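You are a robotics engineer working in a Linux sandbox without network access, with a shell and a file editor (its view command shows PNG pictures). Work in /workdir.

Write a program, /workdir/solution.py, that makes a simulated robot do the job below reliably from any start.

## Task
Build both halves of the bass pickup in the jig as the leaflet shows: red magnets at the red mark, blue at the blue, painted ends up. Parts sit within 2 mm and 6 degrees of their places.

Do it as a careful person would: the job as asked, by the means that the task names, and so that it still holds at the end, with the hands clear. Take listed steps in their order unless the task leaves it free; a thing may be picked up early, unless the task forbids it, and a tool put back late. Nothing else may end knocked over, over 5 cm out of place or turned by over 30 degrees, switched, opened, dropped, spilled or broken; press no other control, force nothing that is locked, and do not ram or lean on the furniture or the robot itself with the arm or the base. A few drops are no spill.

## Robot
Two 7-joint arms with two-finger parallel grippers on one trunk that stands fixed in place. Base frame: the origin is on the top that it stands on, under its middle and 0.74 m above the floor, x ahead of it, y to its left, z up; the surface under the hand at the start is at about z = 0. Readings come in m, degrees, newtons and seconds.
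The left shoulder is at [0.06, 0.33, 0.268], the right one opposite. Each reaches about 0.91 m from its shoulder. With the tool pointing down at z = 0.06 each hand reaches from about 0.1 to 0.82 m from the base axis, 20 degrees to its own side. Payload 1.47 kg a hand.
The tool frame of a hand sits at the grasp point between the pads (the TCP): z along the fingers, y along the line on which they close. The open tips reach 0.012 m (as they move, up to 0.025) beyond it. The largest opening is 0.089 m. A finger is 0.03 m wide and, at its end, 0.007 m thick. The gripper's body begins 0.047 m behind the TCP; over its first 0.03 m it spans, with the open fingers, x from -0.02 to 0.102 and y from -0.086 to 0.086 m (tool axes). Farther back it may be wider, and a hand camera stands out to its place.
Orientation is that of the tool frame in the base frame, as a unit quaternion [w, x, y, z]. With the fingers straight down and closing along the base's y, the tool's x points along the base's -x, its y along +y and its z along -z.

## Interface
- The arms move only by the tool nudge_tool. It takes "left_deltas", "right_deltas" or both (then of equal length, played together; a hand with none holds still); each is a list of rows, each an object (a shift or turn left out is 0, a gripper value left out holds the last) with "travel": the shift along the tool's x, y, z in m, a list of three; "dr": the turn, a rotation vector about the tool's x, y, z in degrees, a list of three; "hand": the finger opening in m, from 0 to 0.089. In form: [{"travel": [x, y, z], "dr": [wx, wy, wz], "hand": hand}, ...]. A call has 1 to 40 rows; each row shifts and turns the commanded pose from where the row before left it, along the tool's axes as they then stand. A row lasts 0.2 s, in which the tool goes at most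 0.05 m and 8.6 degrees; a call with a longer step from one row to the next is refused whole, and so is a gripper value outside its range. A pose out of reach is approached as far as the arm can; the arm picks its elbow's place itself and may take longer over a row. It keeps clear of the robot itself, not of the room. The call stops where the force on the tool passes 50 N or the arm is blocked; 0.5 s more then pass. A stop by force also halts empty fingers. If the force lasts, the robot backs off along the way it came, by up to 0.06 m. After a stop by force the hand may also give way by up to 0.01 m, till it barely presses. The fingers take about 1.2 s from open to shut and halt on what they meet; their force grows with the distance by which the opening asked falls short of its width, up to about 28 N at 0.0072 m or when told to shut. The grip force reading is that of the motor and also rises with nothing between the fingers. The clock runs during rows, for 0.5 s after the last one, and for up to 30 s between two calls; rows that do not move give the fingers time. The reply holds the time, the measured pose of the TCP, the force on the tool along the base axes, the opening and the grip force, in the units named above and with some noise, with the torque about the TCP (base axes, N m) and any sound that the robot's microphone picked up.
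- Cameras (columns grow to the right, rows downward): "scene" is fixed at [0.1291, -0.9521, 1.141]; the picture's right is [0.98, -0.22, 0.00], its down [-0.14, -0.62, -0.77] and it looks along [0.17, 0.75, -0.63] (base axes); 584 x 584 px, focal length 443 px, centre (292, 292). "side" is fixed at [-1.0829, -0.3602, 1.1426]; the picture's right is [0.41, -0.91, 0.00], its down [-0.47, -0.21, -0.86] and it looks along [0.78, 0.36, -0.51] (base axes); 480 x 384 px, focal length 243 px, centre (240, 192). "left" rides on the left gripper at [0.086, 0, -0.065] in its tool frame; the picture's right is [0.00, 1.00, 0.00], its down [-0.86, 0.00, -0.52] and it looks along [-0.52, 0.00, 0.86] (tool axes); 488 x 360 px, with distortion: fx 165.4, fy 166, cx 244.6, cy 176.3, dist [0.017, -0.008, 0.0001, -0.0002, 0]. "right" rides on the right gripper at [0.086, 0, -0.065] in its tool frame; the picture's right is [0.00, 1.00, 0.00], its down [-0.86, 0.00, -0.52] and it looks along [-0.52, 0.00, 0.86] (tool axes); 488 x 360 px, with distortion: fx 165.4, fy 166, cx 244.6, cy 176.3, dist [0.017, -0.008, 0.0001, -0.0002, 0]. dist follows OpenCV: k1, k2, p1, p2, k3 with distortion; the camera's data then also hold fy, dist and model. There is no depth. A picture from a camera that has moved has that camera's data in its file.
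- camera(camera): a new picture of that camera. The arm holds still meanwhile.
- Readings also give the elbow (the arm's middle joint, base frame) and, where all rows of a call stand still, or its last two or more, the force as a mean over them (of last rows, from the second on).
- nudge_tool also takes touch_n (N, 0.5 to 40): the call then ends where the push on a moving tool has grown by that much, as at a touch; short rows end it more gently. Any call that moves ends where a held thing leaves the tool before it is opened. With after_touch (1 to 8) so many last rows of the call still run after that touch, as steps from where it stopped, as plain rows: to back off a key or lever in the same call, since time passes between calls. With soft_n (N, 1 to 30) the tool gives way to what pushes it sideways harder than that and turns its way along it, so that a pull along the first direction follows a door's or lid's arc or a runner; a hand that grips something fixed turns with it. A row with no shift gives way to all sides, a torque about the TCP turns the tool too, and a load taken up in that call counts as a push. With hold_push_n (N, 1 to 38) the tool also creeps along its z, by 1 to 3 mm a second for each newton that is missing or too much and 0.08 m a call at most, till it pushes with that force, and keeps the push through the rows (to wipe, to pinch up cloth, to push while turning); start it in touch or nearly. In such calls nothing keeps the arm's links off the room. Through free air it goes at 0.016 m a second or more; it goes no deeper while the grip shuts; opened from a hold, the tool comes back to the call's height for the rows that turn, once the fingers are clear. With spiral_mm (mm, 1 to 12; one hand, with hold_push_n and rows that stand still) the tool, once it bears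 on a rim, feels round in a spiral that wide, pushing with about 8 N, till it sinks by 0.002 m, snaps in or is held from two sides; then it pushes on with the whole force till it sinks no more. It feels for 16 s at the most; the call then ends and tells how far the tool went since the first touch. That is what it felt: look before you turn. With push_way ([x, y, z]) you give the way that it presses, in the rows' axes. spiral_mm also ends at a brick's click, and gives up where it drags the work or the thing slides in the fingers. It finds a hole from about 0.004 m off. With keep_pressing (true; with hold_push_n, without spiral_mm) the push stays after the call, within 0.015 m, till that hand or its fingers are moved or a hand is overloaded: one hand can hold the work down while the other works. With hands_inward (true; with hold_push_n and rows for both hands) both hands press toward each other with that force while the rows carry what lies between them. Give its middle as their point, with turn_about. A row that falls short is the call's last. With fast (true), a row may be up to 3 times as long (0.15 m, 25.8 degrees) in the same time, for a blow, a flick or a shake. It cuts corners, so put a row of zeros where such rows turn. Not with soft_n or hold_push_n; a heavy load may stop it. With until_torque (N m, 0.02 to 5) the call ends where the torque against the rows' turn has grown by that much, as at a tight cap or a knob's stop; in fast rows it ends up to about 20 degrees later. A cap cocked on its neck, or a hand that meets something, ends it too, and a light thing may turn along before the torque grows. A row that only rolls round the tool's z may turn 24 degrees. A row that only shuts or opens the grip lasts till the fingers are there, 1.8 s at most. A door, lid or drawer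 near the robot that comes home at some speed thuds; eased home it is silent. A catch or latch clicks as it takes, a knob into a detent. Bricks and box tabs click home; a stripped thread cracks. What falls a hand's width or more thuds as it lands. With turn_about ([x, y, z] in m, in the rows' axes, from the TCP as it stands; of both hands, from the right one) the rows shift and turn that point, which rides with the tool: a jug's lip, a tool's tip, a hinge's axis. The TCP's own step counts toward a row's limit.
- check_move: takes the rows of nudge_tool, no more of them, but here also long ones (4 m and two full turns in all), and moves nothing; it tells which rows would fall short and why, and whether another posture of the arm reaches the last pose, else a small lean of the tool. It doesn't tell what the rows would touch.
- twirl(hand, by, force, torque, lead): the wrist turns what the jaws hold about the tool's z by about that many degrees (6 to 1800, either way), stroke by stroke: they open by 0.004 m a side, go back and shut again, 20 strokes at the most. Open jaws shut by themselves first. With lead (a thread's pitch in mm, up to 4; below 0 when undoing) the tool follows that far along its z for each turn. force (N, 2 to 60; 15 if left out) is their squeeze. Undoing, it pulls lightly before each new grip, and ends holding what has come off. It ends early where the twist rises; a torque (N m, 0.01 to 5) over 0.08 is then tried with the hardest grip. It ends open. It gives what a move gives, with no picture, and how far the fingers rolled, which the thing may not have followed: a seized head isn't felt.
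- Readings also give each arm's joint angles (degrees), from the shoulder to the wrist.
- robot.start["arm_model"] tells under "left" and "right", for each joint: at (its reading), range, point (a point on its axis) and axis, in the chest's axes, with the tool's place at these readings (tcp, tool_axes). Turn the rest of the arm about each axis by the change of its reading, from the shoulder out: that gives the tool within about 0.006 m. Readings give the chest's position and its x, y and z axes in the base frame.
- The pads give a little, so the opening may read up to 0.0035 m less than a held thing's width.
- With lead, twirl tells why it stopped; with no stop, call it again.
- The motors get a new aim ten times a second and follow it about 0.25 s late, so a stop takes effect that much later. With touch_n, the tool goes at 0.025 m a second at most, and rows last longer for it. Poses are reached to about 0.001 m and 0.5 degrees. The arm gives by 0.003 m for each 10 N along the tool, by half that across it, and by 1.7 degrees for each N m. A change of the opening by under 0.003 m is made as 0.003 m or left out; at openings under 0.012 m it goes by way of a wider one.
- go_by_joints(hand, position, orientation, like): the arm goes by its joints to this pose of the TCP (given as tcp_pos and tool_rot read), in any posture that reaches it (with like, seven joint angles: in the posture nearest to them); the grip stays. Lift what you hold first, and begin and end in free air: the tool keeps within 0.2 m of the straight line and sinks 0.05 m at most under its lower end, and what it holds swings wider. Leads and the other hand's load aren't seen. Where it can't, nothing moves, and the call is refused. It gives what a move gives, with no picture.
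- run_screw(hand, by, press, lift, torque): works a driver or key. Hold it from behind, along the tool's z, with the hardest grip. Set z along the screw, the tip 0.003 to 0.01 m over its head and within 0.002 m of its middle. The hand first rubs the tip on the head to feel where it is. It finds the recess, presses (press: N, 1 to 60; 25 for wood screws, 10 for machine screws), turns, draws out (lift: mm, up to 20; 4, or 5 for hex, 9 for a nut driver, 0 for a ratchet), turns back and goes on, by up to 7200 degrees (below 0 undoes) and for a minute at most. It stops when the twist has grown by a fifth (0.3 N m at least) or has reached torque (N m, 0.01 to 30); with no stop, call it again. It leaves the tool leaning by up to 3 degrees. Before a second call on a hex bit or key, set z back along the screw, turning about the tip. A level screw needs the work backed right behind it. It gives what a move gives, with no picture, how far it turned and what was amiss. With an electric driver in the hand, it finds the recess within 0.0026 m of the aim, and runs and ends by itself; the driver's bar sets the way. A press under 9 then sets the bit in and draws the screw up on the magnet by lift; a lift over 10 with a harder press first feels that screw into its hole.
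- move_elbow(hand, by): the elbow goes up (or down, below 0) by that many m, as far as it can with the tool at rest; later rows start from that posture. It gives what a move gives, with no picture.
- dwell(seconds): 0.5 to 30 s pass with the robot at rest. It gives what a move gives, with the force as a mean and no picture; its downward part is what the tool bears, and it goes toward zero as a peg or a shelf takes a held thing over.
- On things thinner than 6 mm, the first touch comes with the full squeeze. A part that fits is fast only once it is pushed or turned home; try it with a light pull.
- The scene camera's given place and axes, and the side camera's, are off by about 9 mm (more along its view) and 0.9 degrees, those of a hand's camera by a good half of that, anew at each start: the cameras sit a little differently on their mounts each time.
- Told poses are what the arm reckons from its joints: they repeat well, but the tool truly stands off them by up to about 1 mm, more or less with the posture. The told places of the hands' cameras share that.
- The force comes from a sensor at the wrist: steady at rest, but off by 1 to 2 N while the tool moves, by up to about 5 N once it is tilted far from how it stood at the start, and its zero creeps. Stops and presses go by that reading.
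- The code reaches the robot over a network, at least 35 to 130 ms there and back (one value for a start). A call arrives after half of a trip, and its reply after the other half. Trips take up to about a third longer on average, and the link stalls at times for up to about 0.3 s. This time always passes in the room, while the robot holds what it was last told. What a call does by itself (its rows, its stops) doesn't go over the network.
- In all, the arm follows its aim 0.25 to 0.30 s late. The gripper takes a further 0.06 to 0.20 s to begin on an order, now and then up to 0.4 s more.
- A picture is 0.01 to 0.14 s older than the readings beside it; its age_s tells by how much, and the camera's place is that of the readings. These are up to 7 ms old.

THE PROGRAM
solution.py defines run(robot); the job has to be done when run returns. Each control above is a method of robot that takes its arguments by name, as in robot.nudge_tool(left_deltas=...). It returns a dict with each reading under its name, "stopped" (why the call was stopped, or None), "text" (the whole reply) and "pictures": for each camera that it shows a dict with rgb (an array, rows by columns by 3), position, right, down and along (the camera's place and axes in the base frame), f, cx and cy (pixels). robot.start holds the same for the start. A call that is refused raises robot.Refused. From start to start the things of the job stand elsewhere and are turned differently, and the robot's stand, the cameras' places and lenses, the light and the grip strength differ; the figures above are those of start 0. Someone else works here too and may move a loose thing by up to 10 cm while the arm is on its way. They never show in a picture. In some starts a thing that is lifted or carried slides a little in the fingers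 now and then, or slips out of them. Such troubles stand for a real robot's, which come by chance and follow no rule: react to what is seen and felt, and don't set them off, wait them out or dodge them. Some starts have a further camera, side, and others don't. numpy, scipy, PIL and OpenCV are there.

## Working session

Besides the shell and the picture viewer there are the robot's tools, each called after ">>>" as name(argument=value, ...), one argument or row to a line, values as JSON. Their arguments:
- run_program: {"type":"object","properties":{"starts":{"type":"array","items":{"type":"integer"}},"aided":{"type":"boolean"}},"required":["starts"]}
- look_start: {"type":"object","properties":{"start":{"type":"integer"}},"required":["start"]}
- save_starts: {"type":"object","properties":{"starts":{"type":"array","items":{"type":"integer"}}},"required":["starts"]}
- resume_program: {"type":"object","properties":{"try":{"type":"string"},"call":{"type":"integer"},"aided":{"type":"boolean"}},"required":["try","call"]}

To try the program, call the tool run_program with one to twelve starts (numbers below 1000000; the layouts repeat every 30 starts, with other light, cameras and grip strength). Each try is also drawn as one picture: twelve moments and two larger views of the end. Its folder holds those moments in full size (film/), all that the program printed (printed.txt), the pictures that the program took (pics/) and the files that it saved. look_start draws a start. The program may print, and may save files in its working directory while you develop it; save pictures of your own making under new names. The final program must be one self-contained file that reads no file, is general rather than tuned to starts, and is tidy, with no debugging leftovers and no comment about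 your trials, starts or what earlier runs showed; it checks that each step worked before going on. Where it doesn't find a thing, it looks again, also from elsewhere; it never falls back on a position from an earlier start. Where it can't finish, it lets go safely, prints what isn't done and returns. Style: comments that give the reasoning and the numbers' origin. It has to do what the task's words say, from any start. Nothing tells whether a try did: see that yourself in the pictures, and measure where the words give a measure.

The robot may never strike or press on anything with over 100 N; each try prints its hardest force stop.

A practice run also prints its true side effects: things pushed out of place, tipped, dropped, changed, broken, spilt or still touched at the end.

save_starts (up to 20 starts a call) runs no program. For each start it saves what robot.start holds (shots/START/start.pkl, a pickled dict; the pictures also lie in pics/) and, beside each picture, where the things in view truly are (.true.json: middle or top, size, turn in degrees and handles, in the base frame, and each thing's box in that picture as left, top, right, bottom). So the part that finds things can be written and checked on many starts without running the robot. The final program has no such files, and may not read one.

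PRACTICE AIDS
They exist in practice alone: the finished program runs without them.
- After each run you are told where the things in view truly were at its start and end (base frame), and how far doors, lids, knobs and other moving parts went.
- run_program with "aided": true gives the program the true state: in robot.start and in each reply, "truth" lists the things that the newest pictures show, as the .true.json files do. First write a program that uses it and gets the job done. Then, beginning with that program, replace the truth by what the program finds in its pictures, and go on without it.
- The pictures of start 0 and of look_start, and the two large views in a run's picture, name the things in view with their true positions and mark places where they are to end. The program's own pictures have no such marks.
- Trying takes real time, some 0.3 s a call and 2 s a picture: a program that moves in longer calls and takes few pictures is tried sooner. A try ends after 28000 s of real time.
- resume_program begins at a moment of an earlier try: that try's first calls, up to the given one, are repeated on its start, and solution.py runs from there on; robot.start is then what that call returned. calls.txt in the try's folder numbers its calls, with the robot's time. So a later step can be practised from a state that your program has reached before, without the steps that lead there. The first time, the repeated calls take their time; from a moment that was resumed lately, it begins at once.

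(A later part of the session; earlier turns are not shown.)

>>> run_program(
  starts=[86,89,90,95,77,88],
)

```text
start 86: the program ran to its end; ended at 676 s after 648 calls; force stops 0; side effects: none; picture: runs/050_start86/film.png
truly, at the start (base frame, m): pickup jig middle [0.31, -0.04, 0.012], turned -90.0 degrees; brass base plate middle [0.259, 0.23, 0.017], turned -87.0 degrees; wound coil middle [0.342, 0.344, 0.008], turned 69.0 degrees; pickup cover middle [0.374, 0.227, 0.015], turned -23.0 degrees; north pole magnet middle [0.266, -0.159, 0.004], turned 23.0 degrees; north pole magnet middle [0.34, -0.329, 0.01], turned 10.0 degrees; brass base plate middle [0.259, 0.14, 0.017], turned -92.0 degrees; wound coil middle [0.323, 0.14, 0.016], turned -85.0 degrees; pickup cover middle [0.387, 0.14, 0.015], turned -96.0 degrees; south pole magnet middle [0.336, -0.202, 0.022], turned -90.0 degrees; south pole magnet middle [0.364, -0.236, 0.01], turned 53.0 degrees; south pole magnet middle [0.277, -0.34, 0.004], turned -171.0 degrees; coil board middle [0.325, 0.185, 0.008], turned -90.0 degrees; pickup leaflet middle [0.557, -0.051, 0.133], turned -86.0 degrees; power plug middle [0.467, 0.416, 0.009], turned -90.0 degrees; magnet stand middle [0.31, -0.25, 0.009], turned -90.0 degrees
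truly, at the end (base frame, m): pickup jig middle [0.31, -0.04, 0.012], turned -90.0 degrees; brass base plate middle [0.288, -0.08, 0.019], turned -90.0 degrees; wound coil middle [0.288, -0.08, 0.028], turned 90.0 degrees; pickup cover middle [0.333, 0.0, 0.031], turned -90.0 degrees; north pole magnet middle [0.332, 0.006, 0.03], turned -165.0 degrees; north pole magnet middle [0.332, -0.018, 0.03], turned 45.0 degrees; north pole magnet middle [0.332, -0.006, 0.03], turned 24.0 degrees; brass base plate middle [0.332, 0.0, 0.019], turned -90.0 degrees; wound coil middle [0.332, 0.0, 0.028], turned -90.0 degrees; pickup cover middle [0.288, -0.079, 0.031], turned -90.0 degrees; south pole magnet middle [0.288, -0.062, 0.03], turned -89.0 degrees; south pole magnet middle [0.288, -0.086, 0.03], turned -57.0 degrees; south pole magnet middle [0.288, -0.074, 0.03], turned -89.0 degrees; south pole magnet middle [0.288, -0.098, 0.03], turned 14.0 degrees
Both halves are built.

start 89: the program ran to its end; ended at 499 s after 526 calls; force stops 0; side effects: none; picture: runs/050_start89/film.png
truly, at the start (base frame, m): pickup jig middle [0.31, -0.19, 0.012], turned -90.0 degrees; brass base plate middle [0.259, 0.08, 0.017], turned -87.0 degrees; wound coil middle [0.254, 0.179, 0.008], turned -64.0 degrees; pickup cover middle [0.369, 0.186, 0.007], turned 53.0 degrees; north pole magnet middle [0.284, -0.352, 0.022], turned -90.0 degrees; north pole magnet middle [0.284, -0.384, 0.022], turned -90.0 degrees; north pole magnet middle [0.365, -0.46, 0.01], turned 113.0 degrees; north pole magnet middle [0.336, -0.448, 0.022], turned -90.0 degrees; brass base plate middle [0.259, -0.01, 0.017], turned -92.0 degrees; wound coil middle [0.417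, 0.093, 0.016], turned -56.0 degrees; pickup cover middle [0.368, -0.036, 0.015], turned 133.0 degrees; south pole magnet middle [0.336, -0.352, 0.022], turned -90.0 degrees; south pole magnet middle [0.336, -0.384, 0.022], turned -90.0 degrees; south pole magnet middle [0.284, -0.416, 0.022], turned -90.0 degrees; south pole magnet middle [0.255, -0.411, 0.01], turned 167.0 degrees; coil board middle [0.325, 0.035, 0.008], turned -90.0 degrees
truly, at the end (base frame, m): pickup jig middle [0.31, -0.19, 0.012], turned -90.0 degrees; wound coil middle [0.332, -0.15, 0.028], turned -90.0 degrees; pickup cover middle [0.288, -0.23, 0.031], turned 90.0 degrees; north pole magnet middle [0.332, -0.132, 0.03], turned -75.0 degrees; north pole magnet middle [0.332, -0.144, 0.03], turned -89.0 degrees; north pole magnet middle [0.332, -0.168, 0.03], turned 8.0 degrees; north pole magnet middle [0.332, -0.156, 0.03], turned -69.0 degrees; brass base plate middle [0.288, -0.23, 0.019], turned -89.0 degrees; wound coil middle [0.288, -0.23, 0.028], turned -90.0 degrees; pickup cover middle [0.332, -0.15, 0.031], turned 90.0 degrees; south pole magnet middle [0.288, -0.224, 0.03], turned -89.0 degrees; south pole magnet middle [0.288, -0.212, 0.03], turned -90.0 degrees; south pole magnet middle [0.288, -0.236, 0.03], turned -90.0 degrees; south pole magnet middle [0.288, -0.248, 0.03], turned 71.0 degrees
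Both halves are built.

start 90: the program ran to its end; ended at 552 s after 529 calls; force stops 0; side effects: none; picture: runs/050_start90/film.png
truly, at the start (base frame, m): pickup jig middle [0.261, -0.251, 0.012], turned 42.0 degrees; brass base plate middle [0.259, 0.03, 0.017], turned -87.0 degrees; wound coil middle [0.388, -0.021, 0.016], turned 162.0 degrees; pickup cover middle [0.39, 0.084, 0.013], turned 39.0 degrees; north pole magnet middle [0.256, -0.427, 0.01], turned 155.0 degrees; brass base plate middle [0.259, -0.06, 0.017], turned -92.0 degrees; wound coil middle [0.323, -0.06, 0.016], turned -85.0 degrees; pickup cover middle [0.387, -0.089, 0.015], turned 108.0 degrees; south pole magnet middle [0.365, -0.423, 0.01], turned -149.0 degrees; coil board middle [0.325, -0.015, 0.008], turned -90.0 degrees; pickup leaflet middle [0.554, -0.287, 0.133], turned -94.0 degrees; power plug middle [0.467, 0.216, 0.009], turned -90.0 degrees; screw carton middle [0.685, 0.105, 0.02], turned -96.0 degrees; power plug middle [0.467, 0.256, 0.009], turned -90.0 degrees; patch lead middle [0.347, 0.237, 0.007]; power lead middle [0.608, 0.236, 0.006]
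truly, at the end (base frame, m): pickup jig middle [0.261, -0.251, 0.012], turned 42.0 degrees; pickup cover middle [0.217, -0.261, 0.031], turned -138.0 degrees; north pole magnet middle [0.221, -0.257, 0.03], turned -153.0 degrees; north pole magnet middle [0.203, -0.273, 0.03], turned 27.0 degrees; north pole magnet middle [0.23, -0.249, 0.03], turned -80.0 degrees; north pole magnet middle [0.212, -0.265, 0.03], turned -95.0 degrees; wound coil middle [0.217, -0.261, 0.028], turned -138.0 degrees; pickup cover middle [0.306, -0.24, 0.031], turned 42.0 degrees; south pole magnet middle [0.319, -0.229, 0.03], turned -105.0 degrees; south pole magnet middle [0.301, -0.244, 0.03], turned -94.0 degrees; south pole magnet middle [0.31, -0.236, 0.03], turned -93.0 degrees; south pole magnet middle [0.292, -0.253, 0.03], turned -78.0 degrees
truly, parts that move: brown shipping carton back wall turns from 90 (shut) to 0 (open) degrees: 178 at the start, 178 to 178 on the way, 178 at the end
Both halves are built.

start 95: the program ran to its end; ended at 757 s after 726 calls; force stops 0; side effects: none; picture: runs/050_start95/film.png
truly, at the start (base frame, m): pickup jig middle [0.245, -0.23, 0.012], turned -138.0 degrees; brass base plate middle [0.259, 0.03, 0.017], turned -87.0 degrees; wound coil middle [0.323, 0.03, 0.016], turned -94.0 degrees; pickup cover middle [0.259, 0.142, 0.007], turned 2.0 degrees; north pole magnet middle [0.367, -0.437, 0.01], turned 71.0 degrees; brass base plate middle [0.259, -0.06, 0.017], turned -92.0 degrees; wound coil middle [0.323, -0.06, 0.016], turned -85.0 degrees; pickup cover middle [0.417, 0.053, 0.015], turned -173.0 degrees; south pole magnet middle [0.35, -0.376, 0.01], turned -99.0 degrees; coil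 board middle [0.325, -0.015, 0.008], turned -90.0 degrees; pickup leaflet middle [0.551, -0.289, 0.133], turned -88.0 degrees; power plug middle [0.467, 0.216, 0.009], turned -90.0 degrees; screw carton middle [0.685, 0.105, 0.02], turned -96.0 degrees; power plug middle [0.467, 0.256, 0.009], turned -90.0 degrees; patch lead middle [0.347, 0.237, 0.007]; power lead middle [0.608, 0.236, 0.006]
truly, at the end (base frame, m): pickup jig middle [0.245, -0.23, 0.012], turned -138.0 degrees; brass base plate middle [0.29, -0.219, 0.019], turned -138.0 degrees; wound coil middle [0.29, -0.219, 0.028], turned -138.0 degrees; pickup cover middle [0.29, -0.219, 0.031], turned 43.0 degrees; north pole magnet middle [0.277, -0.231, 0.03], turned 53.0 degrees; north pole magnet middle [0.303, -0.207, 0.03], turned 25.0 degrees; north pole magnet middle [0.294, -0.215, 0.03], turned -58.0 degrees; north pole magnet middle [0.286, -0.223, 0.03], turned 109.0 degrees; wound coil middle [0.201, -0.24, 0.028], turned -138.0 degrees; pickup cover middle [0.201, -0.24, 0.031], turned 42.0 degrees; south pole magnet middle [0.187, -0.253, 0.03], turned 26.0 degrees; south pole magnet middle [0.205, -0.236, 0.03], turned -88.0 degrees; south pole magnet middle [0.214, -0.228, 0.03], turned -93.0 degrees; south pole magnet middle [0.196, -0.245, 0.03], turned -3.0 degrees
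a cover is not where it was; looking again
nothing was found for a cover at the blue mark; looking again
Both halves are built.

start 77: the program ran to its end; ended at 665 s after 634 calls; force stops 0; side effects: none; picture: runs/050_start77/film.png
truly, at the start (base frame, m): pickup jig middle [0.215, -0.084, 0.012], turned 141.0 degrees; brass base plate middle [0.209, 0.18, 0.017], turned -87.0 degrees; wound coil middle [0.34, 0.18, 0.016], turned -65.0 degrees; pickup cover middle [0.262, 0.292, 0.007], turned -43.0 degrees; north pole magnet middle [0.207, -0.269, 0.01], turned 116.0 degrees; north pole magnet middle [0.234, -0.284, 0.022], turned -90.0 degrees; north pole magnet middle [0.286, -0.316, 0.022], turned -90.0 degrees; north pole magnet middle [0.286, -0.348, 0.022], turned -90.0 degrees; brass base plate middle [0.209, 0.09, 0.017], turned -92.0 degrees; wound coil middle [0.273, 0.09, 0.016], turned -85.0 degrees; pickup cover middle [0.337, 0.09, 0.015], turned -96.0 degrees; south pole magnet middle [0.297, -0.226, 0.01], turned -45.0 degrees; south pole magnet middle [0.329, -0.326, 0.004], turned 95.0 degrees; south pole magnet middle [0.213, -0.378, 0.01], turned -112.0 degrees; south pole magnet middle [0.24, -0.379, 0.01], turned -165.0 degrees; pickup leaflet middle [0.49, -0.035, 0.133], turned -93.0 degrees
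truly, at the end (base frame, m): pickup jig middle [0.215, -0.084, 0.012], turned 141.0 degrees; brass base plate middle [0.197, -0.042, 0.019], turned -39.0 degrees; wound coil middle [0.232, -0.126, 0.028], turned -39.0 degrees; pickup cover middle [0.199, -0.041, 0.031], turned -39.0 degrees; north pole magnet middle [0.219, -0.115, 0.03], turned 65.0 degrees; north pole magnet middle [0.228, -0.122, 0.03], turned -99.0 degrees; north pole magnet middle [0.246, -0.138, 0.03], turned -39.0 degrees; north pole magnet middle [0.237, -0.13, 0.03], turned -24.0 degrees; brass base plate middle [0.232, -0.127, 0.019], turned -39.0 degrees; wound coil middle [0.198, -0.041, 0.028], turned -39.0 degrees; pickup cover middle [0.232, -0.126, 0.031], turned -40.0 degrees; south pole magnet middle [0.203, -0.045, 0.03], turned 6.0 degrees; south pole magnet middle [0.184, -0.03, 0.03], turned -139.0 degrees; south pole magnet middle [0.194, -0.038, 0.03], turned 144.0 degrees; south pole magnet middle [0.212, -0.053, 0.03], turned -114.0 degrees
Both halves are built.

start 88: the program ran to its end; ended at 752 s after 696 calls; force stops 0; side effects: none; picture: runs/050_start88/film.png
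truly, at the start (base frame, m): pickup jig middle [0.279, -0.057, 0.012], turned 145.0 degrees; brass base plate middle [0.259, 0.23, 0.017], turned -87.0 degrees; wound coil middle [0.283, 0.313, 0.008], turned 80.0 degrees; pickup cover middle [0.371, 0.292, 0.011], turned 171.0 degrees; north pole magnet middle [0.284, -0.202, 0.022], turned -90.0 degrees; north pole magnet middle [0.284, -0.234, 0.022], turned -90.0 degrees; north pole magnet middle [0.385, -0.278, 0.004], turned -52.0 degrees; north pole magnet middle [0.336, -0.298, 0.022], turned -90.0 degrees; brass base plate middle [0.259, 0.14, 0.017], turned -92.0 degrees; wound coil middle [0.323, 0.14, 0.016], turned -85.0 degrees; pickup cover middle [0.4, 0.097, 0.015], turned -80.0 degrees; south pole magnet middle [0.336, -0.202, 0.022], turned -90.0 degrees; south pole magnet middle [0.336, -0.234, 0.022], turned -90.0 degrees; south pole magnet middle [0.284, -0.266, 0.022], turned -90.0 degrees; south pole magnet middle [0.284, -0.329, 0.01], turned 163.0 degrees; coil board middle [0.325, 0.185, 0.008], turned -90.0 degrees
truly, at the end (base frame, m): pickup jig middle [0.279, -0.057, 0.012], turned 145.0 degrees; brass base plate middle [0.259, -0.017, 0.019], turned -35.0 degrees; wound coil middle [0.259, -0.016, 0.028], turned 145.0 degrees; pickup cover middle [0.299, -0.098, 0.031], turned 145.0 degrees; north pole magnet middle [0.314, -0.108, 0.03], turned -95.0 degrees; north pole magnet middle [0.304, -0.102, 0.03], turned -95.0 degrees; north pole magnet middle [0.284, -0.088, 0.03], turned 95.0 degrees; north pole magnet middle [0.294, -0.095, 0.03], turned -50.0 degrees; brass base plate middle [0.299, -0.098, 0.019], turned -35.0 degrees; wound coil middle [0.299, -0.098, 0.028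], turned -35.0 degrees; pickup cover middle [0.258, -0.016, 0.031], turned -34.0 degrees; south pole magnet middle [0.264, -0.019, 0.03], turned -96.0 degrees; south pole magnet middle [0.274, -0.026, 0.03], turned -77.0 degrees; south pole magnet middle [0.254, -0.012, 0.03], turned -95.0 degrees; south pole magnet middle [0.244, -0.006, 0.03], turned -137.0 degrees
the fingers did not get hold of a red magnet; looking again
a cover is not where it was; looking again
Both halves are built.
```

```bash
cd /workdir && cat endpics.py && python3 endpics.py v/out.png runs/050_start86 runs/050_start89 runs/050_start90 runs/050_start95 runs/050_start77 runs/050_start88
```

```text
import sys,glob,os,cv2,numpy as np
tiles=[]
for r in sys.argv[2:]:
    ps=sorted(glob.glob(f'runs/{r}/pics/*.png'),key=lambda p:int(os.path.basename(p).split('_')[0]))
    row=[]
    for p in (ps[-4],ps[-2]):
        im=cv2.imread(p)[40:290,90:400]; im=cv2.resize(im,None,fx=1.6,fy=1.6,interpolation=cv2.INTER_CUBIC)
        cv2.putText(im,r[4:],(5,22),0,.7,(0,255,255),2); row.append(im)
    tiles.append(np.vstack(row))
rows=[np.hstack(tiles[i:i+3]+[tiles[0]*0]*(3-len(tiles[i:i+3]))) for i in range(0,len(tiles),3)]
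cv2.imwrite(sys.argv[1],np.vstack(rows))Traceback (most recent call last):
  File "/workdir/endpics.py", line 6, in <module>
    for p in (ps[-4],ps[-2]):
              ~~^^^^
IndexError: list index out of range
```

View /workdir/v/out.png

```text
The path /workdir/v/out.png does not exist. Please provide a valid path.
```

```bash
cd /workdir && python3 endpics.py v/out.png 050_start86 050_start89 050_start90 050_start95 050_start77 050_start88; ls runs/050_start86 runs/050_start86/film
```

```text
runs/050_start86:
calls.txt
film
film.png
pics
printed.txt
solution.py

runs/050_start86/film:
00_0s.png
01_25s.png
02_61s.png
03_91s.png
04_128s.png
05_159s.png
06_224s.png
07_278s.png
08_384s.png
09_477s.png
10_621s.png
11_676s.png
```

View /workdir/v/out.png

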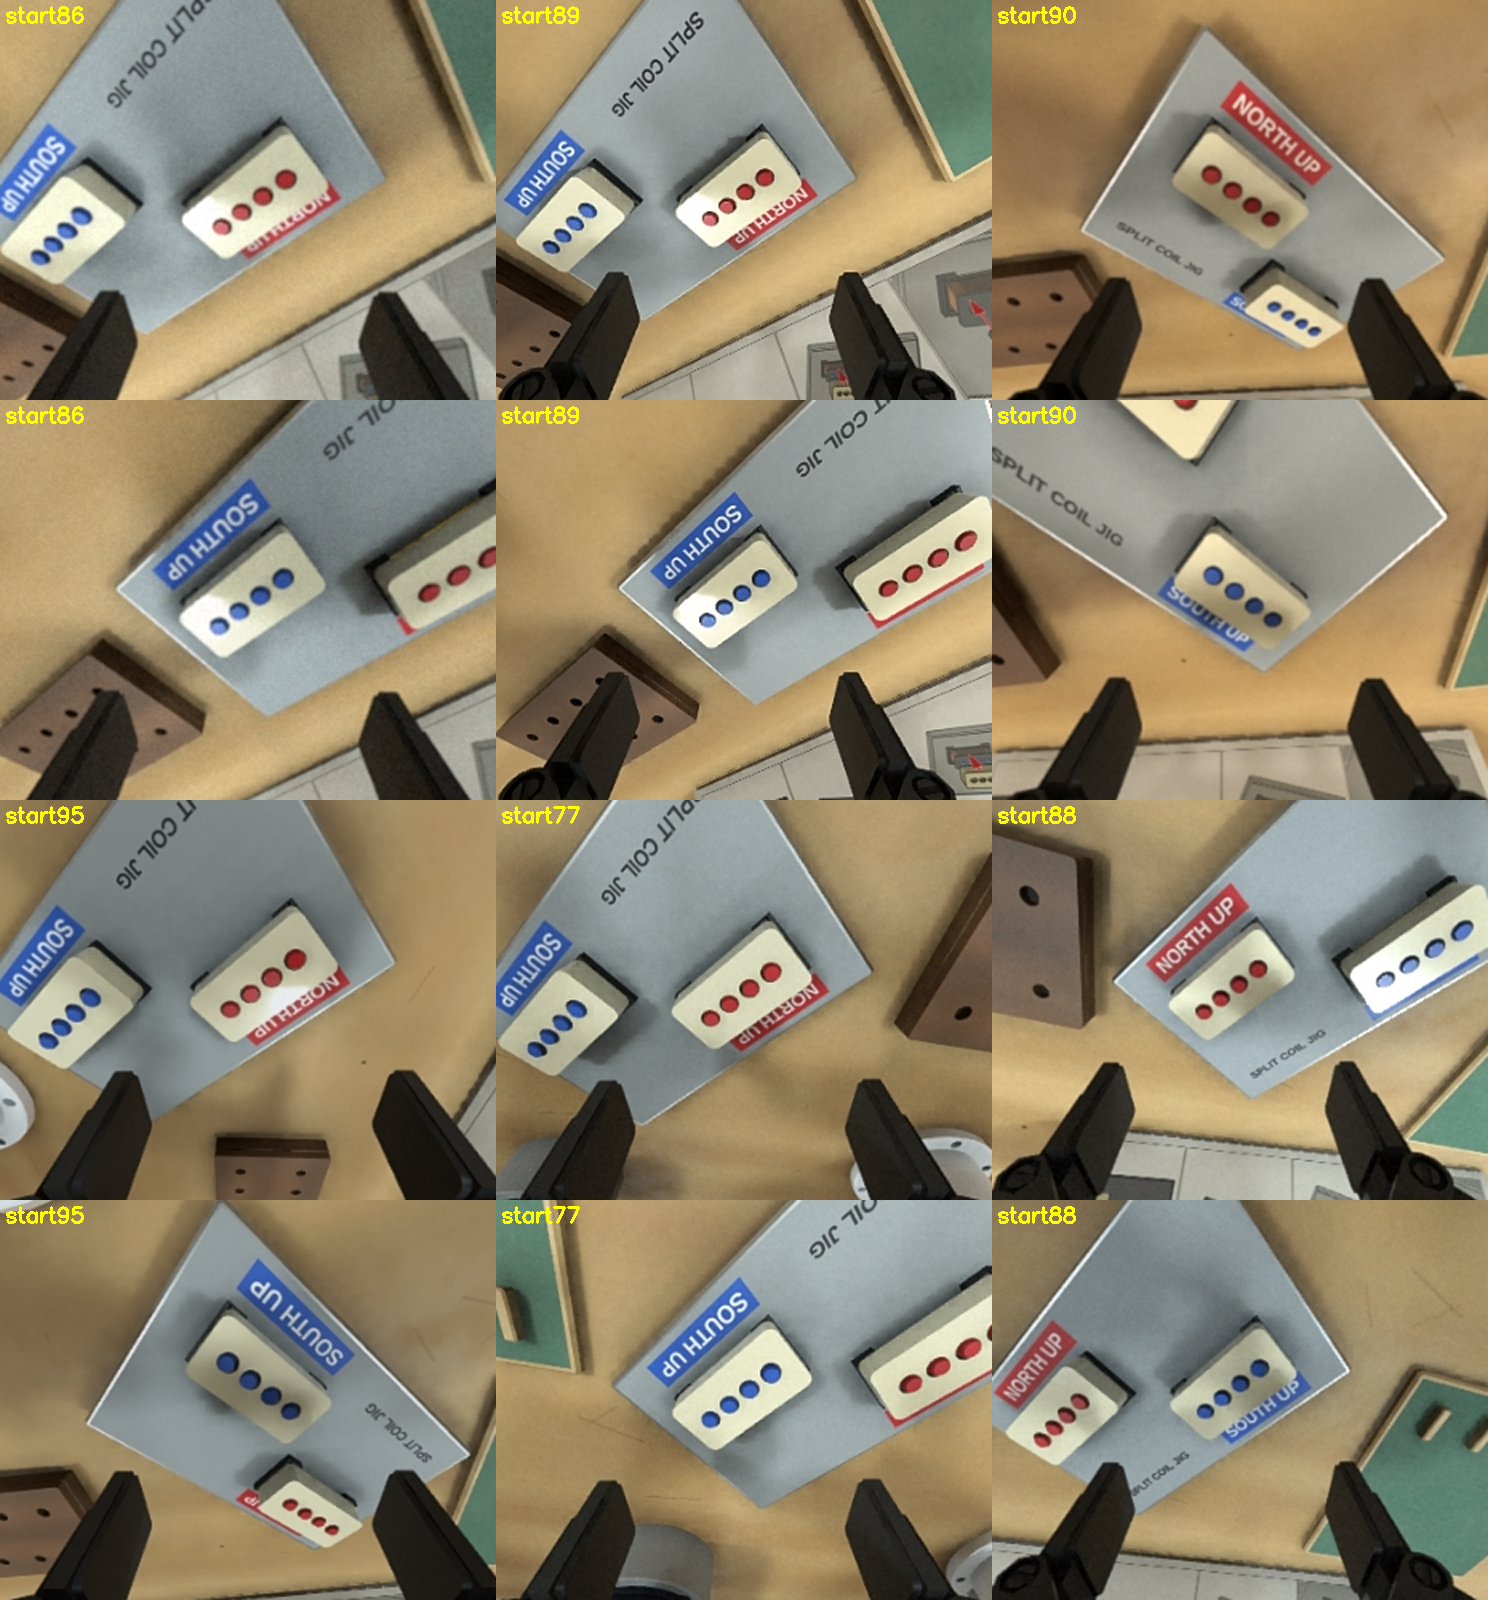

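>>> run_program(
  starts=[91,94,97,104,108,111],
)

```text
start 91: the program ran to its end; ended at 1318 s after 1163 calls; force stops 0; side effects: none; picture: runs/051_start91/film.png
truly, at the start (base frame, m): pickup jig middle [0.221, -0.093, 0.012], turned -36.0 degrees; brass base plate middle [0.209, 0.18, 0.017], turned -87.0 degrees; wound coil middle [0.272, 0.154, 0.016], turned -90.0 degrees; pickup cover middle [0.248, 0.296, 0.007], turned 132.0 degrees; north pole magnet middle [0.19, -0.27, 0.004], turned -82.0 degrees; north pole magnet middle [0.234, -0.284, 0.022], turned -90.0 degrees; north pole magnet middle [0.286, -0.316, 0.022], turned -90.0 degrees; north pole magnet middle [0.315, -0.307, 0.01], turned -3.0 degrees; brass base plate middle [0.209, 0.09, 0.017], turned -92.0 degrees; wound coil middle [0.343, 0.164, 0.016], turned 10.0 degrees; pickup cover middle [0.337, 0.09, 0.015], turned -96.0 degrees; south pole magnet middle [0.286, -0.252, 0.022], turned -90.0 degrees; south pole magnet middle [0.314, -0.256, 0.01], turned 72.0 degrees; south pole magnet middle [0.234, -0.316, 0.022], turned -90.0 degrees; south pole magnet middle [0.234, -0.348, 0.022], turned -90.0 degrees; pickup leaflet middle [0.497, -0.086, 0.133], turned -89.0 degrees
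truly, at the end (base frame, m): pickup jig middle [0.221, -0.093, 0.012], turned -36.0 degrees; brass base plate middle [0.182, 0.183, 0.009], turned -91.0 degrees; wound coil middle [0.272, 0.156, 0.016], turned -90.0 degrees; pickup cover middle [0.248, 0.296, 0.007], turned 132.0 degrees; north pole magnet middle [0.19, -0.27, 0.004], turned -82.0 degrees; north pole magnet middle [0.234, -0.284, 0.022], turned -90.0 degrees; north pole magnet middle [0.286, -0.316, 0.022], turned -90.0 degrees; north pole magnet middle [0.315, -0.307, 0.01], turned -3.0 degrees; brass base plate middle [0.202, -0.051, 0.019], turned -36.0 degrees; wound coil middle [0.343, 0.166, 0.016], turned 9.0 degrees; pickup cover middle [0.337, 0.092, 0.015], turned -97.0 degrees; south pole magnet middle [0.286, -0.252, 0.022], turned -90.0 degrees; south pole magnet middle [0.314, -0.256, 0.01], turned 72.0 degrees; south pole magnet middle [0.234, -0.316, 0.022], turned -90.0 degrees; south pole magnet middle [0.234, -0.348, 0.022], turned -90.0 degrees
the fingers did not get hold of a plate; looking again
the fingers did not get hold of a plate; looking again
the fingers met something on their way to a plate; looking again
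the fingers met something on their way to a plate; looking again
the fingers met something on their way to a plate; looking again
a plate is not where it was; looking again
the fingers met something on their way to a plate; looking again
the fingers met something on their way to a plate; looking again
the fingers met something on their way to a plate; looking again
the fingers met something on their way to a plate; looking again
the fingers met something on their way to a plate; looking again
the fingers met something on their way to a plate; looking again
the fingers met something on their way to a plate; looking again
the fingers met something on their way to a plate; looking again
the fingers met something on their way to a plate; looking again
the fingers met something on their way to a plate; looking again
the fingers met something on their way to a plate; looking again
the fingers met something on their way to a plate; looking again
the fingers met something on their way to a plate; looking again
the fingers met something on their way to a plate; looking again
Not done: a plate at the blue mark; a coil at the red mark; a coil at the blue mark; a red magnet at the red mark; a red magnet at the red mark; a red magnet at the red mark; a red magnet at the red mark; a blue magnet at the blue mark; a blue magnet at the blue mark; a blue magnet at the blue mark; a blue magnet at the blue mark; a cover at the red mark; a cover at the blue mark

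start 94: the program ran to its end; ended at 694 s after 664 calls; force stops 0; side effects: none; picture: runs/051_start94/film.png
truly, at the start (base frame, m): pickup jig middle [0.255, -0.036, 0.012], turned -58.0 degrees; brass base plate middle [0.259, 0.23, 0.017], turned -87.0 degrees; wound coil middle [0.323, 0.23, 0.016], turned -94.0 degrees; pickup cover middle [0.307, 0.312, 0.007], turned 172.0 degrees; north pole magnet middle [0.288, -0.202, 0.022], turned -94.0 degrees; north pole magnet middle [0.245, -0.243, 0.004], turned -56.0 degrees; north pole magnet middle [0.335, -0.27, 0.022], turned -94.0 degrees; north pole magnet middle [0.333, -0.301, 0.022], turned -94.0 degrees; brass base plate middle [0.259, 0.14, 0.017], turned -92.0 degrees; wound coil middle [0.326, 0.155, 0.016], turned 98.0 degrees; pickup cover middle [0.387, 0.14, 0.015], turned -96.0 degrees; south pole magnet middle [0.34, -0.206, 0.022], turned -94.0 degrees; south pole magnet middle [0.368, -0.194, 0.01], turned 26.0 degrees; south pole magnet middle [0.24, -0.275, 0.004], turned -63.0 degrees; south pole magnet middle [0.284, -0.325, 0.01], turned 77.0 degrees; pickup leaflet middle [0.558, -0.024, 0.133], turned -86.0 degrees
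truly, at the end (base frame, m): pickup jig middle [0.255, -0.036, 0.012], turned -58.0 degrees; brass base plate middle [0.258, -0.081, 0.019], turned -58.0 degrees; wound coil middle [0.253, 0.009, 0.028], turned -58.0 degrees; pickup cover middle [0.253, 0.009, 0.031], turned 122.0 degrees; north pole magnet middle [0.243, 0.025, 0.03], turned -87.0 degrees; north pole magnet middle [0.262, -0.005, 0.03], turned -43.0 degrees; north pole magnet middle [0.249, 0.015, 0.03], turned -88.0 degrees; north pole magnet middle [0.256, 0.004, 0.03], turned -88.0 degrees; brass base plate middle [0.252, 0.01, 0.019], turned 122.0 degrees; wound coil middle [0.258, -0.082, 0.028], turned 122.0 degrees; pickup cover middle [0.259, -0.082, 0.031], turned -58.0 degrees; south pole magnet middle [0.248, -0.067, 0.03], turned -88.0 degrees; south pole magnet middle [0.255, -0.077, 0.03], turned -27.0 degrees; south pole magnet middle [0.268, -0.097, 0.03], turned 156.0 degrees; south pole magnet middle [0.261, -0.087, 0.03], turned 98.0 degrees
a blue magnet is not where it was; looking again
Both halves are built.

start 97: the program ran to its end; ended at 508 s after 518 calls; force stops 0; side effects: none; picture: runs/051_start97/film.png
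truly, at the start (base frame, m): pickup jig middle [0.244, -0.047, 0.012], turned 79.0 degrees; brass base plate middle [0.259, 0.23, 0.017], turned -87.0 degrees; wound coil middle [0.303, 0.317, 0.008], turned 129.0 degrees; pickup cover middle [0.388, 0.259, 0.015], turned -177.0 degrees; north pole magnet middle [0.284, -0.202, 0.022], turned -90.0 degrees; north pole magnet middle [0.284, -0.234, 0.022], turned -90.0 degrees; north pole magnet middle [0.363, -0.276, 0.01], turned 82.0 degrees; north pole magnet middle [0.336, -0.298, 0.022], turned -90.0 degrees; brass base plate middle [0.259, 0.14, 0.017], turned -92.0 degrees; wound coil middle [0.323, 0.14, 0.016], turned -85.0 degrees; pickup cover middle [0.387, 0.14, 0.015], turned -96.0 degrees; south pole magnet middle [0.345, -0.174, 0.01], turned 38.0 degrees; south pole magnet middle [0.336, -0.234, 0.022], turned -90.0 degrees; south pole magnet middle [0.284, -0.266, 0.022], turned -90.0 degrees; south pole magnet middle [0.284, -0.298, 0.022], turned -90.0 degrees; magnet stand middle [0.31, -0.25, 0.009], turned -90.0 degrees
truly, at the end (base frame, m): pickup jig middle [0.244, -0.047, 0.012], turned 79.0 degrees; brass base plate middle [0.273, -0.012, 0.019], turned -101.0 degrees; wound coil middle [0.273, -0.012, 0.028], turned 79.0 degrees; pickup cover middle [0.215, -0.083, 0.031], turned -102.0 degrees; north pole magnet middle [0.213, -0.088, 0.03], turned -39.0 degrees; north pole magnet middle [0.218, -0.065, 0.03], turned 164.0 degrees; north pole magnet middle [0.216, -0.076, 0.03], turned -131.0 degrees; brass base plate middle [0.215, -0.082, 0.019], turned -101.0 degrees; wound coil middle [0.215, -0.083, 0.028], turned -101.0 degrees; pickup cover middle [0.274, -0.013, 0.031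], turned -101.0 degrees; south pole magnet middle [0.277, 0.006, 0.03], turned 42.0 degrees; south pole magnet middle [0.269, -0.03, 0.03], turned -86.0 degrees; south pole magnet middle [0.272, -0.018, 0.03], turned -84.0 degrees; south pole magnet middle [0.274, -0.006, 0.03], turned -86.0 degrees
truly, parts that move: brown shipping carton back wall turns from 90 (shut) to 0 (open) degrees: 178 at the start, 178 to 178 on the way, 178 at the end; brown shipping carton back bottom flap turns from 90 (shut) to 0 (open) degrees: 0 at the start, 0 to 0 on the way, 0 at the end; brown shipping carton left wall turns from 90 (shut) to 0 (open) degrees: 2 at the start, 2 to 2 on the way, 2 at the end
Both halves are built.

start 104: the program ran to its end; ended at 638 s after 586 calls; force stops 0; side effects: none; picture: runs/051_start104/film.png
truly, at the start (base frame, m): pickup jig middle [0.31, -0.04, 0.012], turned -90.0 degrees; brass base plate middle [0.259, 0.23, 0.017], turned -87.0 degrees; wound coil middle [0.367, 0.322, 0.008], turned -152.0 degrees; pickup cover middle [0.387, 0.23, 0.015], turned -88.0 degrees; north pole magnet middle [0.317, -0.174, 0.01], turned -173.0 degrees; north pole magnet middle [0.253, -0.276, 0.01], turned 61.0 degrees; north pole magnet middle [0.336, -0.266, 0.022], turned -90.0 degrees; north pole magnet middle [0.336, -0.298, 0.022], turned -90.0 degrees; brass base plate middle [0.259, 0.14, 0.017], turned -92.0 degrees; wound coil middle [0.323, 0.14, 0.016], turned -85.0 degrees; pickup cover middle [0.387, 0.14, 0.015], turned -96.0 degrees; south pole magnet middle [0.384, -0.215, 0.004], turned 89.0 degrees; south pole magnet middle [0.362, -0.185, 0.01], turned -178.0 degrees; south pole magnet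 middle [0.284, -0.266, 0.022], turned -90.0 degrees; south pole magnet middle [0.284, -0.298, 0.022], turned -90.0 degrees; magnet stand middle [0.31, -0.25, 0.009], turned -90.0 degrees
truly, at the end (base frame, m): pickup jig middle [0.31, -0.04, 0.012], turned -90.0 degrees; brass base plate middle [0.288, -0.08, 0.019], turned -90.0 degrees; wound coil middle [0.288, -0.08, 0.028], turned -90.0 degrees; pickup cover middle [0.288, -0.081, 0.031], turned -90.0 degrees; north pole magnet middle [0.332, -0.018, 0.03], turned -153.0 degrees; north pole magnet middle [0.332, 0.006, 0.03], turned 155.0 degrees; north pole magnet middle [0.333, 0.018, 0.03], turned -89.0 degrees; north pole magnet middle [0.332, -0.006, 0.03], turned -106.0 degrees; brass base plate middle [0.332, 0.0, 0.019], turned -90.0 degrees; wound coil middle [0.332, 0.0, 0.028], turned -91.0 degrees; pickup cover middle [0.332, 0.001, 0.031], turned -91.0 degrees; south pole magnet middle [0.288, -0.098, 0.03], turned -105.0 degrees; south pole magnet middle [0.289, -0.086, 0.03], turned -85.0 degrees; south pole magnet middle [0.288, -0.062, 0.03], turned -90.0 degrees; south pole magnet middle [0.288, -0.074, 0.03], turned -90.0 degrees
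Both halves are built.

start 108: the program ran to its end; ended at 581 s after 583 calls; force stops 0; side effects: none; picture: runs/051_start108/film.png
truly, at the start (base frame, m): pickup jig middle [0.272, -0.05, 0.012], turned 179.0 degrees; brass base plate middle [0.209, 0.18, 0.017], turned -87.0 degrees; wound coil middle [0.304, 0.293, 0.008], turned -143.0 degrees; pickup cover middle [0.199, 0.276, 0.007], turned 86.0 degrees; north pole magnet middle [0.233, -0.251, 0.022], turned -87.0 degrees; north pole magnet middle [0.234, -0.283, 0.022], turned -87.0 degrees; north pole magnet middle [0.288, -0.312, 0.022], turned -87.0 degrees; north pole magnet middle [0.289, -0.344, 0.022], turned -87.0 degrees; brass base plate middle [0.209, 0.09, 0.017], turned -92.0 degrees; wound coil middle [0.355, 0.214, 0.016], turned 175.0 degrees; pickup cover middle [0.337, 0.09, 0.015], turned -96.0 degrees; south pole magnet middle [0.285, -0.248, 0.022], turned -87.0 degrees; south pole magnet middle [0.286, -0.28, 0.022], turned -87.0 degrees; south pole magnet middle [0.237, -0.379, 0.01], turned -151.0 degrees; south pole magnet middle [0.238, -0.347, 0.022], turned -87.0 degrees; pickup leaflet middle [0.495, -0.077, 0.133], turned -90.0 degrees
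truly, at the end (base frame, m): pickup jig middle [0.272, -0.05, 0.012], turned 179.0 degrees; brass base plate middle [0.232, -0.027, 0.019], turned -1.0 degrees; wound coil middle [0.312, -0.073, 0.028], turned 179.0 degrees; pickup cover middle [0.232, -0.028, 0.031], turned -1.0 degrees; north pole magnet middle [0.306, -0.073, 0.03], turned -121.0 degrees; north pole magnet middle [0.294, -0.073, 0.03], turned -151.0 degrees; north pole magnet middle [0.318, -0.073, 0.03], turned -63.0 degrees; north pole magnet middle [0.33, -0.073, 0.03], turned -106.0 degrees; brass base plate middle [0.311, -0.073, 0.019], turned 179.0 degrees; wound coil middle [0.232, -0.028, 0.028], turned 179.0 degrees; pickup cover middle [0.312, -0.073, 0.031], turned 179.0 degrees; south pole magnet middle [0.25, -0.028, 0.03], turned -90.0 degrees; south pole magnet middle [0.238, -0.027, 0.03], turned -89.0 degrees; south pole magnet middle [0.214, -0.027, 0.03], turned -78.0 degrees; south pole magnet middle [0.226, -0.027, 0.03], turned -136.0 degrees
Both halves are built.

start 111: the program ran to its end; ended at 816 s after 728 calls; force stops 0; side effects: none; picture: runs/051_start111/film.png
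truly, at the start (base frame, m): pickup jig middle [0.262, -0.194, 0.012], turned -6.0 degrees; brass base plate middle [0.209, 0.03, 0.017], turned -87.0 degrees; wound coil middle [0.25, 0.134, 0.008], turned 25.0 degrees; pickup cover middle [0.332, 0.096, 0.012], turned 54.0 degrees; north pole magnet middle [0.202, -0.376, 0.01], turned 103.0 degrees; brass base plate middle [0.209, -0.06, 0.017], turned -92.0 degrees; wound coil middle [0.273, -0.06, 0.016], turned -85.0 degrees; pickup cover middle [0.337, -0.06, 0.015], turned -96.0 degrees; south pole magnet middle [0.19, -0.465, 0.004], turned 87.0 degrees; pickup leaflet middle [0.485, -0.194, 0.133], turned -89.0 degrees; coil board middle [0.275, -0.015, 0.008], turned -90.0 degrees; screw carton middle [0.635, 0.105, 0.02], turned -96.0 degrees; power plug middle [0.417, 0.216, 0.009], turned -90.0 degrees; blue tour t-shirt middle [0.291, -0.787, 0.046], its own corners (two of the hem, then the upper outer ends) [[0.334, -0.688, 0.002], [0.315, -0.72, 0.002], [0.252, -0.69, 0.031], [0.265, -0.691, 0.004]], the middle of its top edge [0.27, -0.845, 0.079], 12% lying open; power lead middle [0.558, 0.236, 0.006]; power plug middle [0.417, 0.256, 0.009], turned -90.0 degrees
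truly, at the end (base frame, m): pickup jig middle [0.262, -0.194, 0.012], turned -6.0 degrees; brass base plate middle [0.3, -0.22, 0.019], turned -6.0 degrees; wound coil middle [0.224, -0.168, 0.028], turned -6.0 degrees; pickup cover middle [0.224, -0.168, 0.031], turned -6.0 degrees; north pole magnet middle [0.206, -0.166, 0.03], turned -36.0 degrees; north pole magnet middle [0.218, -0.168, 0.03], turned 107.0 degrees; north pole magnet middle [0.242, -0.17, 0.03], turned 106.0 degrees; north pole magnet middle [0.23, -0.169, 0.03], turned -140.0 degrees; brass base plate middle [0.225, -0.168, 0.019], turned -6.0 degrees; wound coil middle [0.299, -0.22, 0.028], turned -6.0 degrees; pickup cover middle [0.299, -0.22, 0.031], turned 174.0 degrees; south pole magnet middle [0.306, -0.221, 0.03], turned -23.0 degrees; south pole magnet middle [0.282, -0.218, 0.03], turned -97.0 degrees; south pole magnet middle [0.318, -0.222, 0.03], turned 69.0 degrees; south pole magnet middle [0.294, -0.219, 0.03], turned -96.0 degrees
a part has slipped out of the left hand; looking again
nothing was found for a red magnet at the red mark; looking again
Both halves are built.
```

```bash
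cd /workdir && md5sum solution.py v/final_v3.py.txt runs/051_start91/solution.py && python3 endpics.py v/out.png 051_start94 051_start97 051_start104 051_start108 051_start111; ls runs/051_start91/pics | wc -l; sed -n 1,140p runs/051_start91/calls.txt | cut -c1-170
```

```text
5c08a7f1793722f5250f92cb11a9f45d  solution.py
5c08a7f1793722f5250f92cb11a9f45d  v/final_v3.py.txt
5c08a7f1793722f5250f92cb11a9f45d  runs/051_start91/solution.py
458
1 5.0 s go_by_joints
2 5.1 s check_move
3 5.9 s nudge_tool
4 7.1 s go_by_joints
5 7.1 s check_move
6 7.9 s nudge_tool
7 8.0 s camera
8 9.1 s go_by_joints
9 9.1 s check_move
10 9.9 s nudge_tool
11 10.0 s camera
12 12.0 s go_by_joints
13 12.1 s check_move
14 13.6 s nudge_tool
15 13.7 s camera
16 15.9 s go_by_joints
17 15.9 s check_move
18 16.7 s nudge_tool
19 16.8 s camera
20 20.4 s go_by_joints
21 20.5 s check_move
22 21.2 s nudge_tool
23 24.1 s go_by_joints
24 24.1 s check_move
25 24.9 s nudge_tool
26 25.0 s camera
27 26.4 s go_by_joints
28 26.5 s check_move
29 27.3 s nudge_tool
30 27.3 s camera
31 28.9 s go_by_joints
32 28.9 s check_move
33 29.7 s nudge_tool
34 29.8 s camera
35 31.7 s go_by_joints
36 31.8 s check_move
37 33.4 s nudge_tool
38 33.4 s camera
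39 35.4 s go_by_joints
40 35.4 s check_move
41 36.2 s nudge_tool
42 36.3 s camera
43 36.3 s check_move
44 37.1 s nudge_tool
45 39.7 s go_by_joints
46 39.7 s check_move
47 40.5 s nudge_tool
48 40.6 s camera
49 40.6 s check_move
50 41.4 s nudge_tool
51 44.1 s go_by_joints
52 44.2 s check_move
53 45.0 s nudge_tool
54 45.0 s camera
55 45.4 s check_move
56 46.2 s nudge_tool
57 47.9 s go_by_joints
58 49.4 s go_by_joints
59 51.4 s go_by_joints
60 54.7 s go_by_joints
61 54.8 s check_move
62 56.3 s nudge_tool
63 59.1 s go_by_joints
64 60.5 s go_by_joints
65 61.9 s go_by_joints
66 63.6 s go_by_joints
67 63.7 s check_move
68 65.2 s nudge_tool
69 65.3 s camera
70 65.3 s check_move
71 66.9 s nudge_tool
72 69.5 s go_by_joints
73 69.5 s check_move
74 70.3 s nudge_tool
75 70.4 s camera
76 70.5 s check_move
77 71.4 s nudge_tool
78 74.1 s go_by_joints
79 74.1 s check_move
80 74.9 s nudge_tool
81 75.0 s camera
82 87.7 s check_move
83 88.5 s nudge_tool
84 90.7 s go_by_joints
85 90.7 s check_move
86 92.1 s nudge_tool
87 92.1 s camera
88 92.9 s nudge_tool
89 96.3 s nudge_tool
90 97.7 s nudge_tool
91 99.1 s nudge_tool
92 99.1 s check_move
93 100.1 s nudge_tool
94 106.5 s go_by_joints
95 106.5 s check_move
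96 107.9 s nudge_tool
97 108.0 s camera
98 109.1 s go_by_joints
99 109.2 s check_move
100 110.0 s nudge_tool
101 110.0 s camera
102 111.6 s go_by_joints
103 111.6 s check_move
104 112.4 s nudge_tool
105 112.5 s camera
106 114.1 s go_by_joints
107 114.2 s check_move
108 115.0 s nudge_tool
109 115.0 s camera
110 118.7 s go_by_joints
111 118.7 s check_move
112 120.3 s nudge_tool
113 123.3 s go_by_joints
114 123.4 s check_move
115 124.1 s nudge_tool
116 124.2 s camera
117 125.8 s go_by_joints
118 125.9 s check_move
119 126.7 s nudge_tool
120 126.7 s camera
121 128.3 s go_by_joints
122 128.4 s check_move
123 129.2 s nudge_tool
124 129.2 s camera
125 131.2 s go_by_joints
126 131.2 s check_move
127 132.8 s nudge_tool
128 132.8 s camera
129 148.8 s go_by_joints
130 148.9 s check_move
131 150.2 s nudge_tool
132 150.3 s camera
133 151.1 s nudge_tool
134 153.7 s nudge_tool
135 155.2 s nudge_tool
136 156.6 s nudge_tool
137 156.7 s check_move
138 157.8 s nudge_tool
139 161.3 s go_by_joints
140 161.4 s check_move
```

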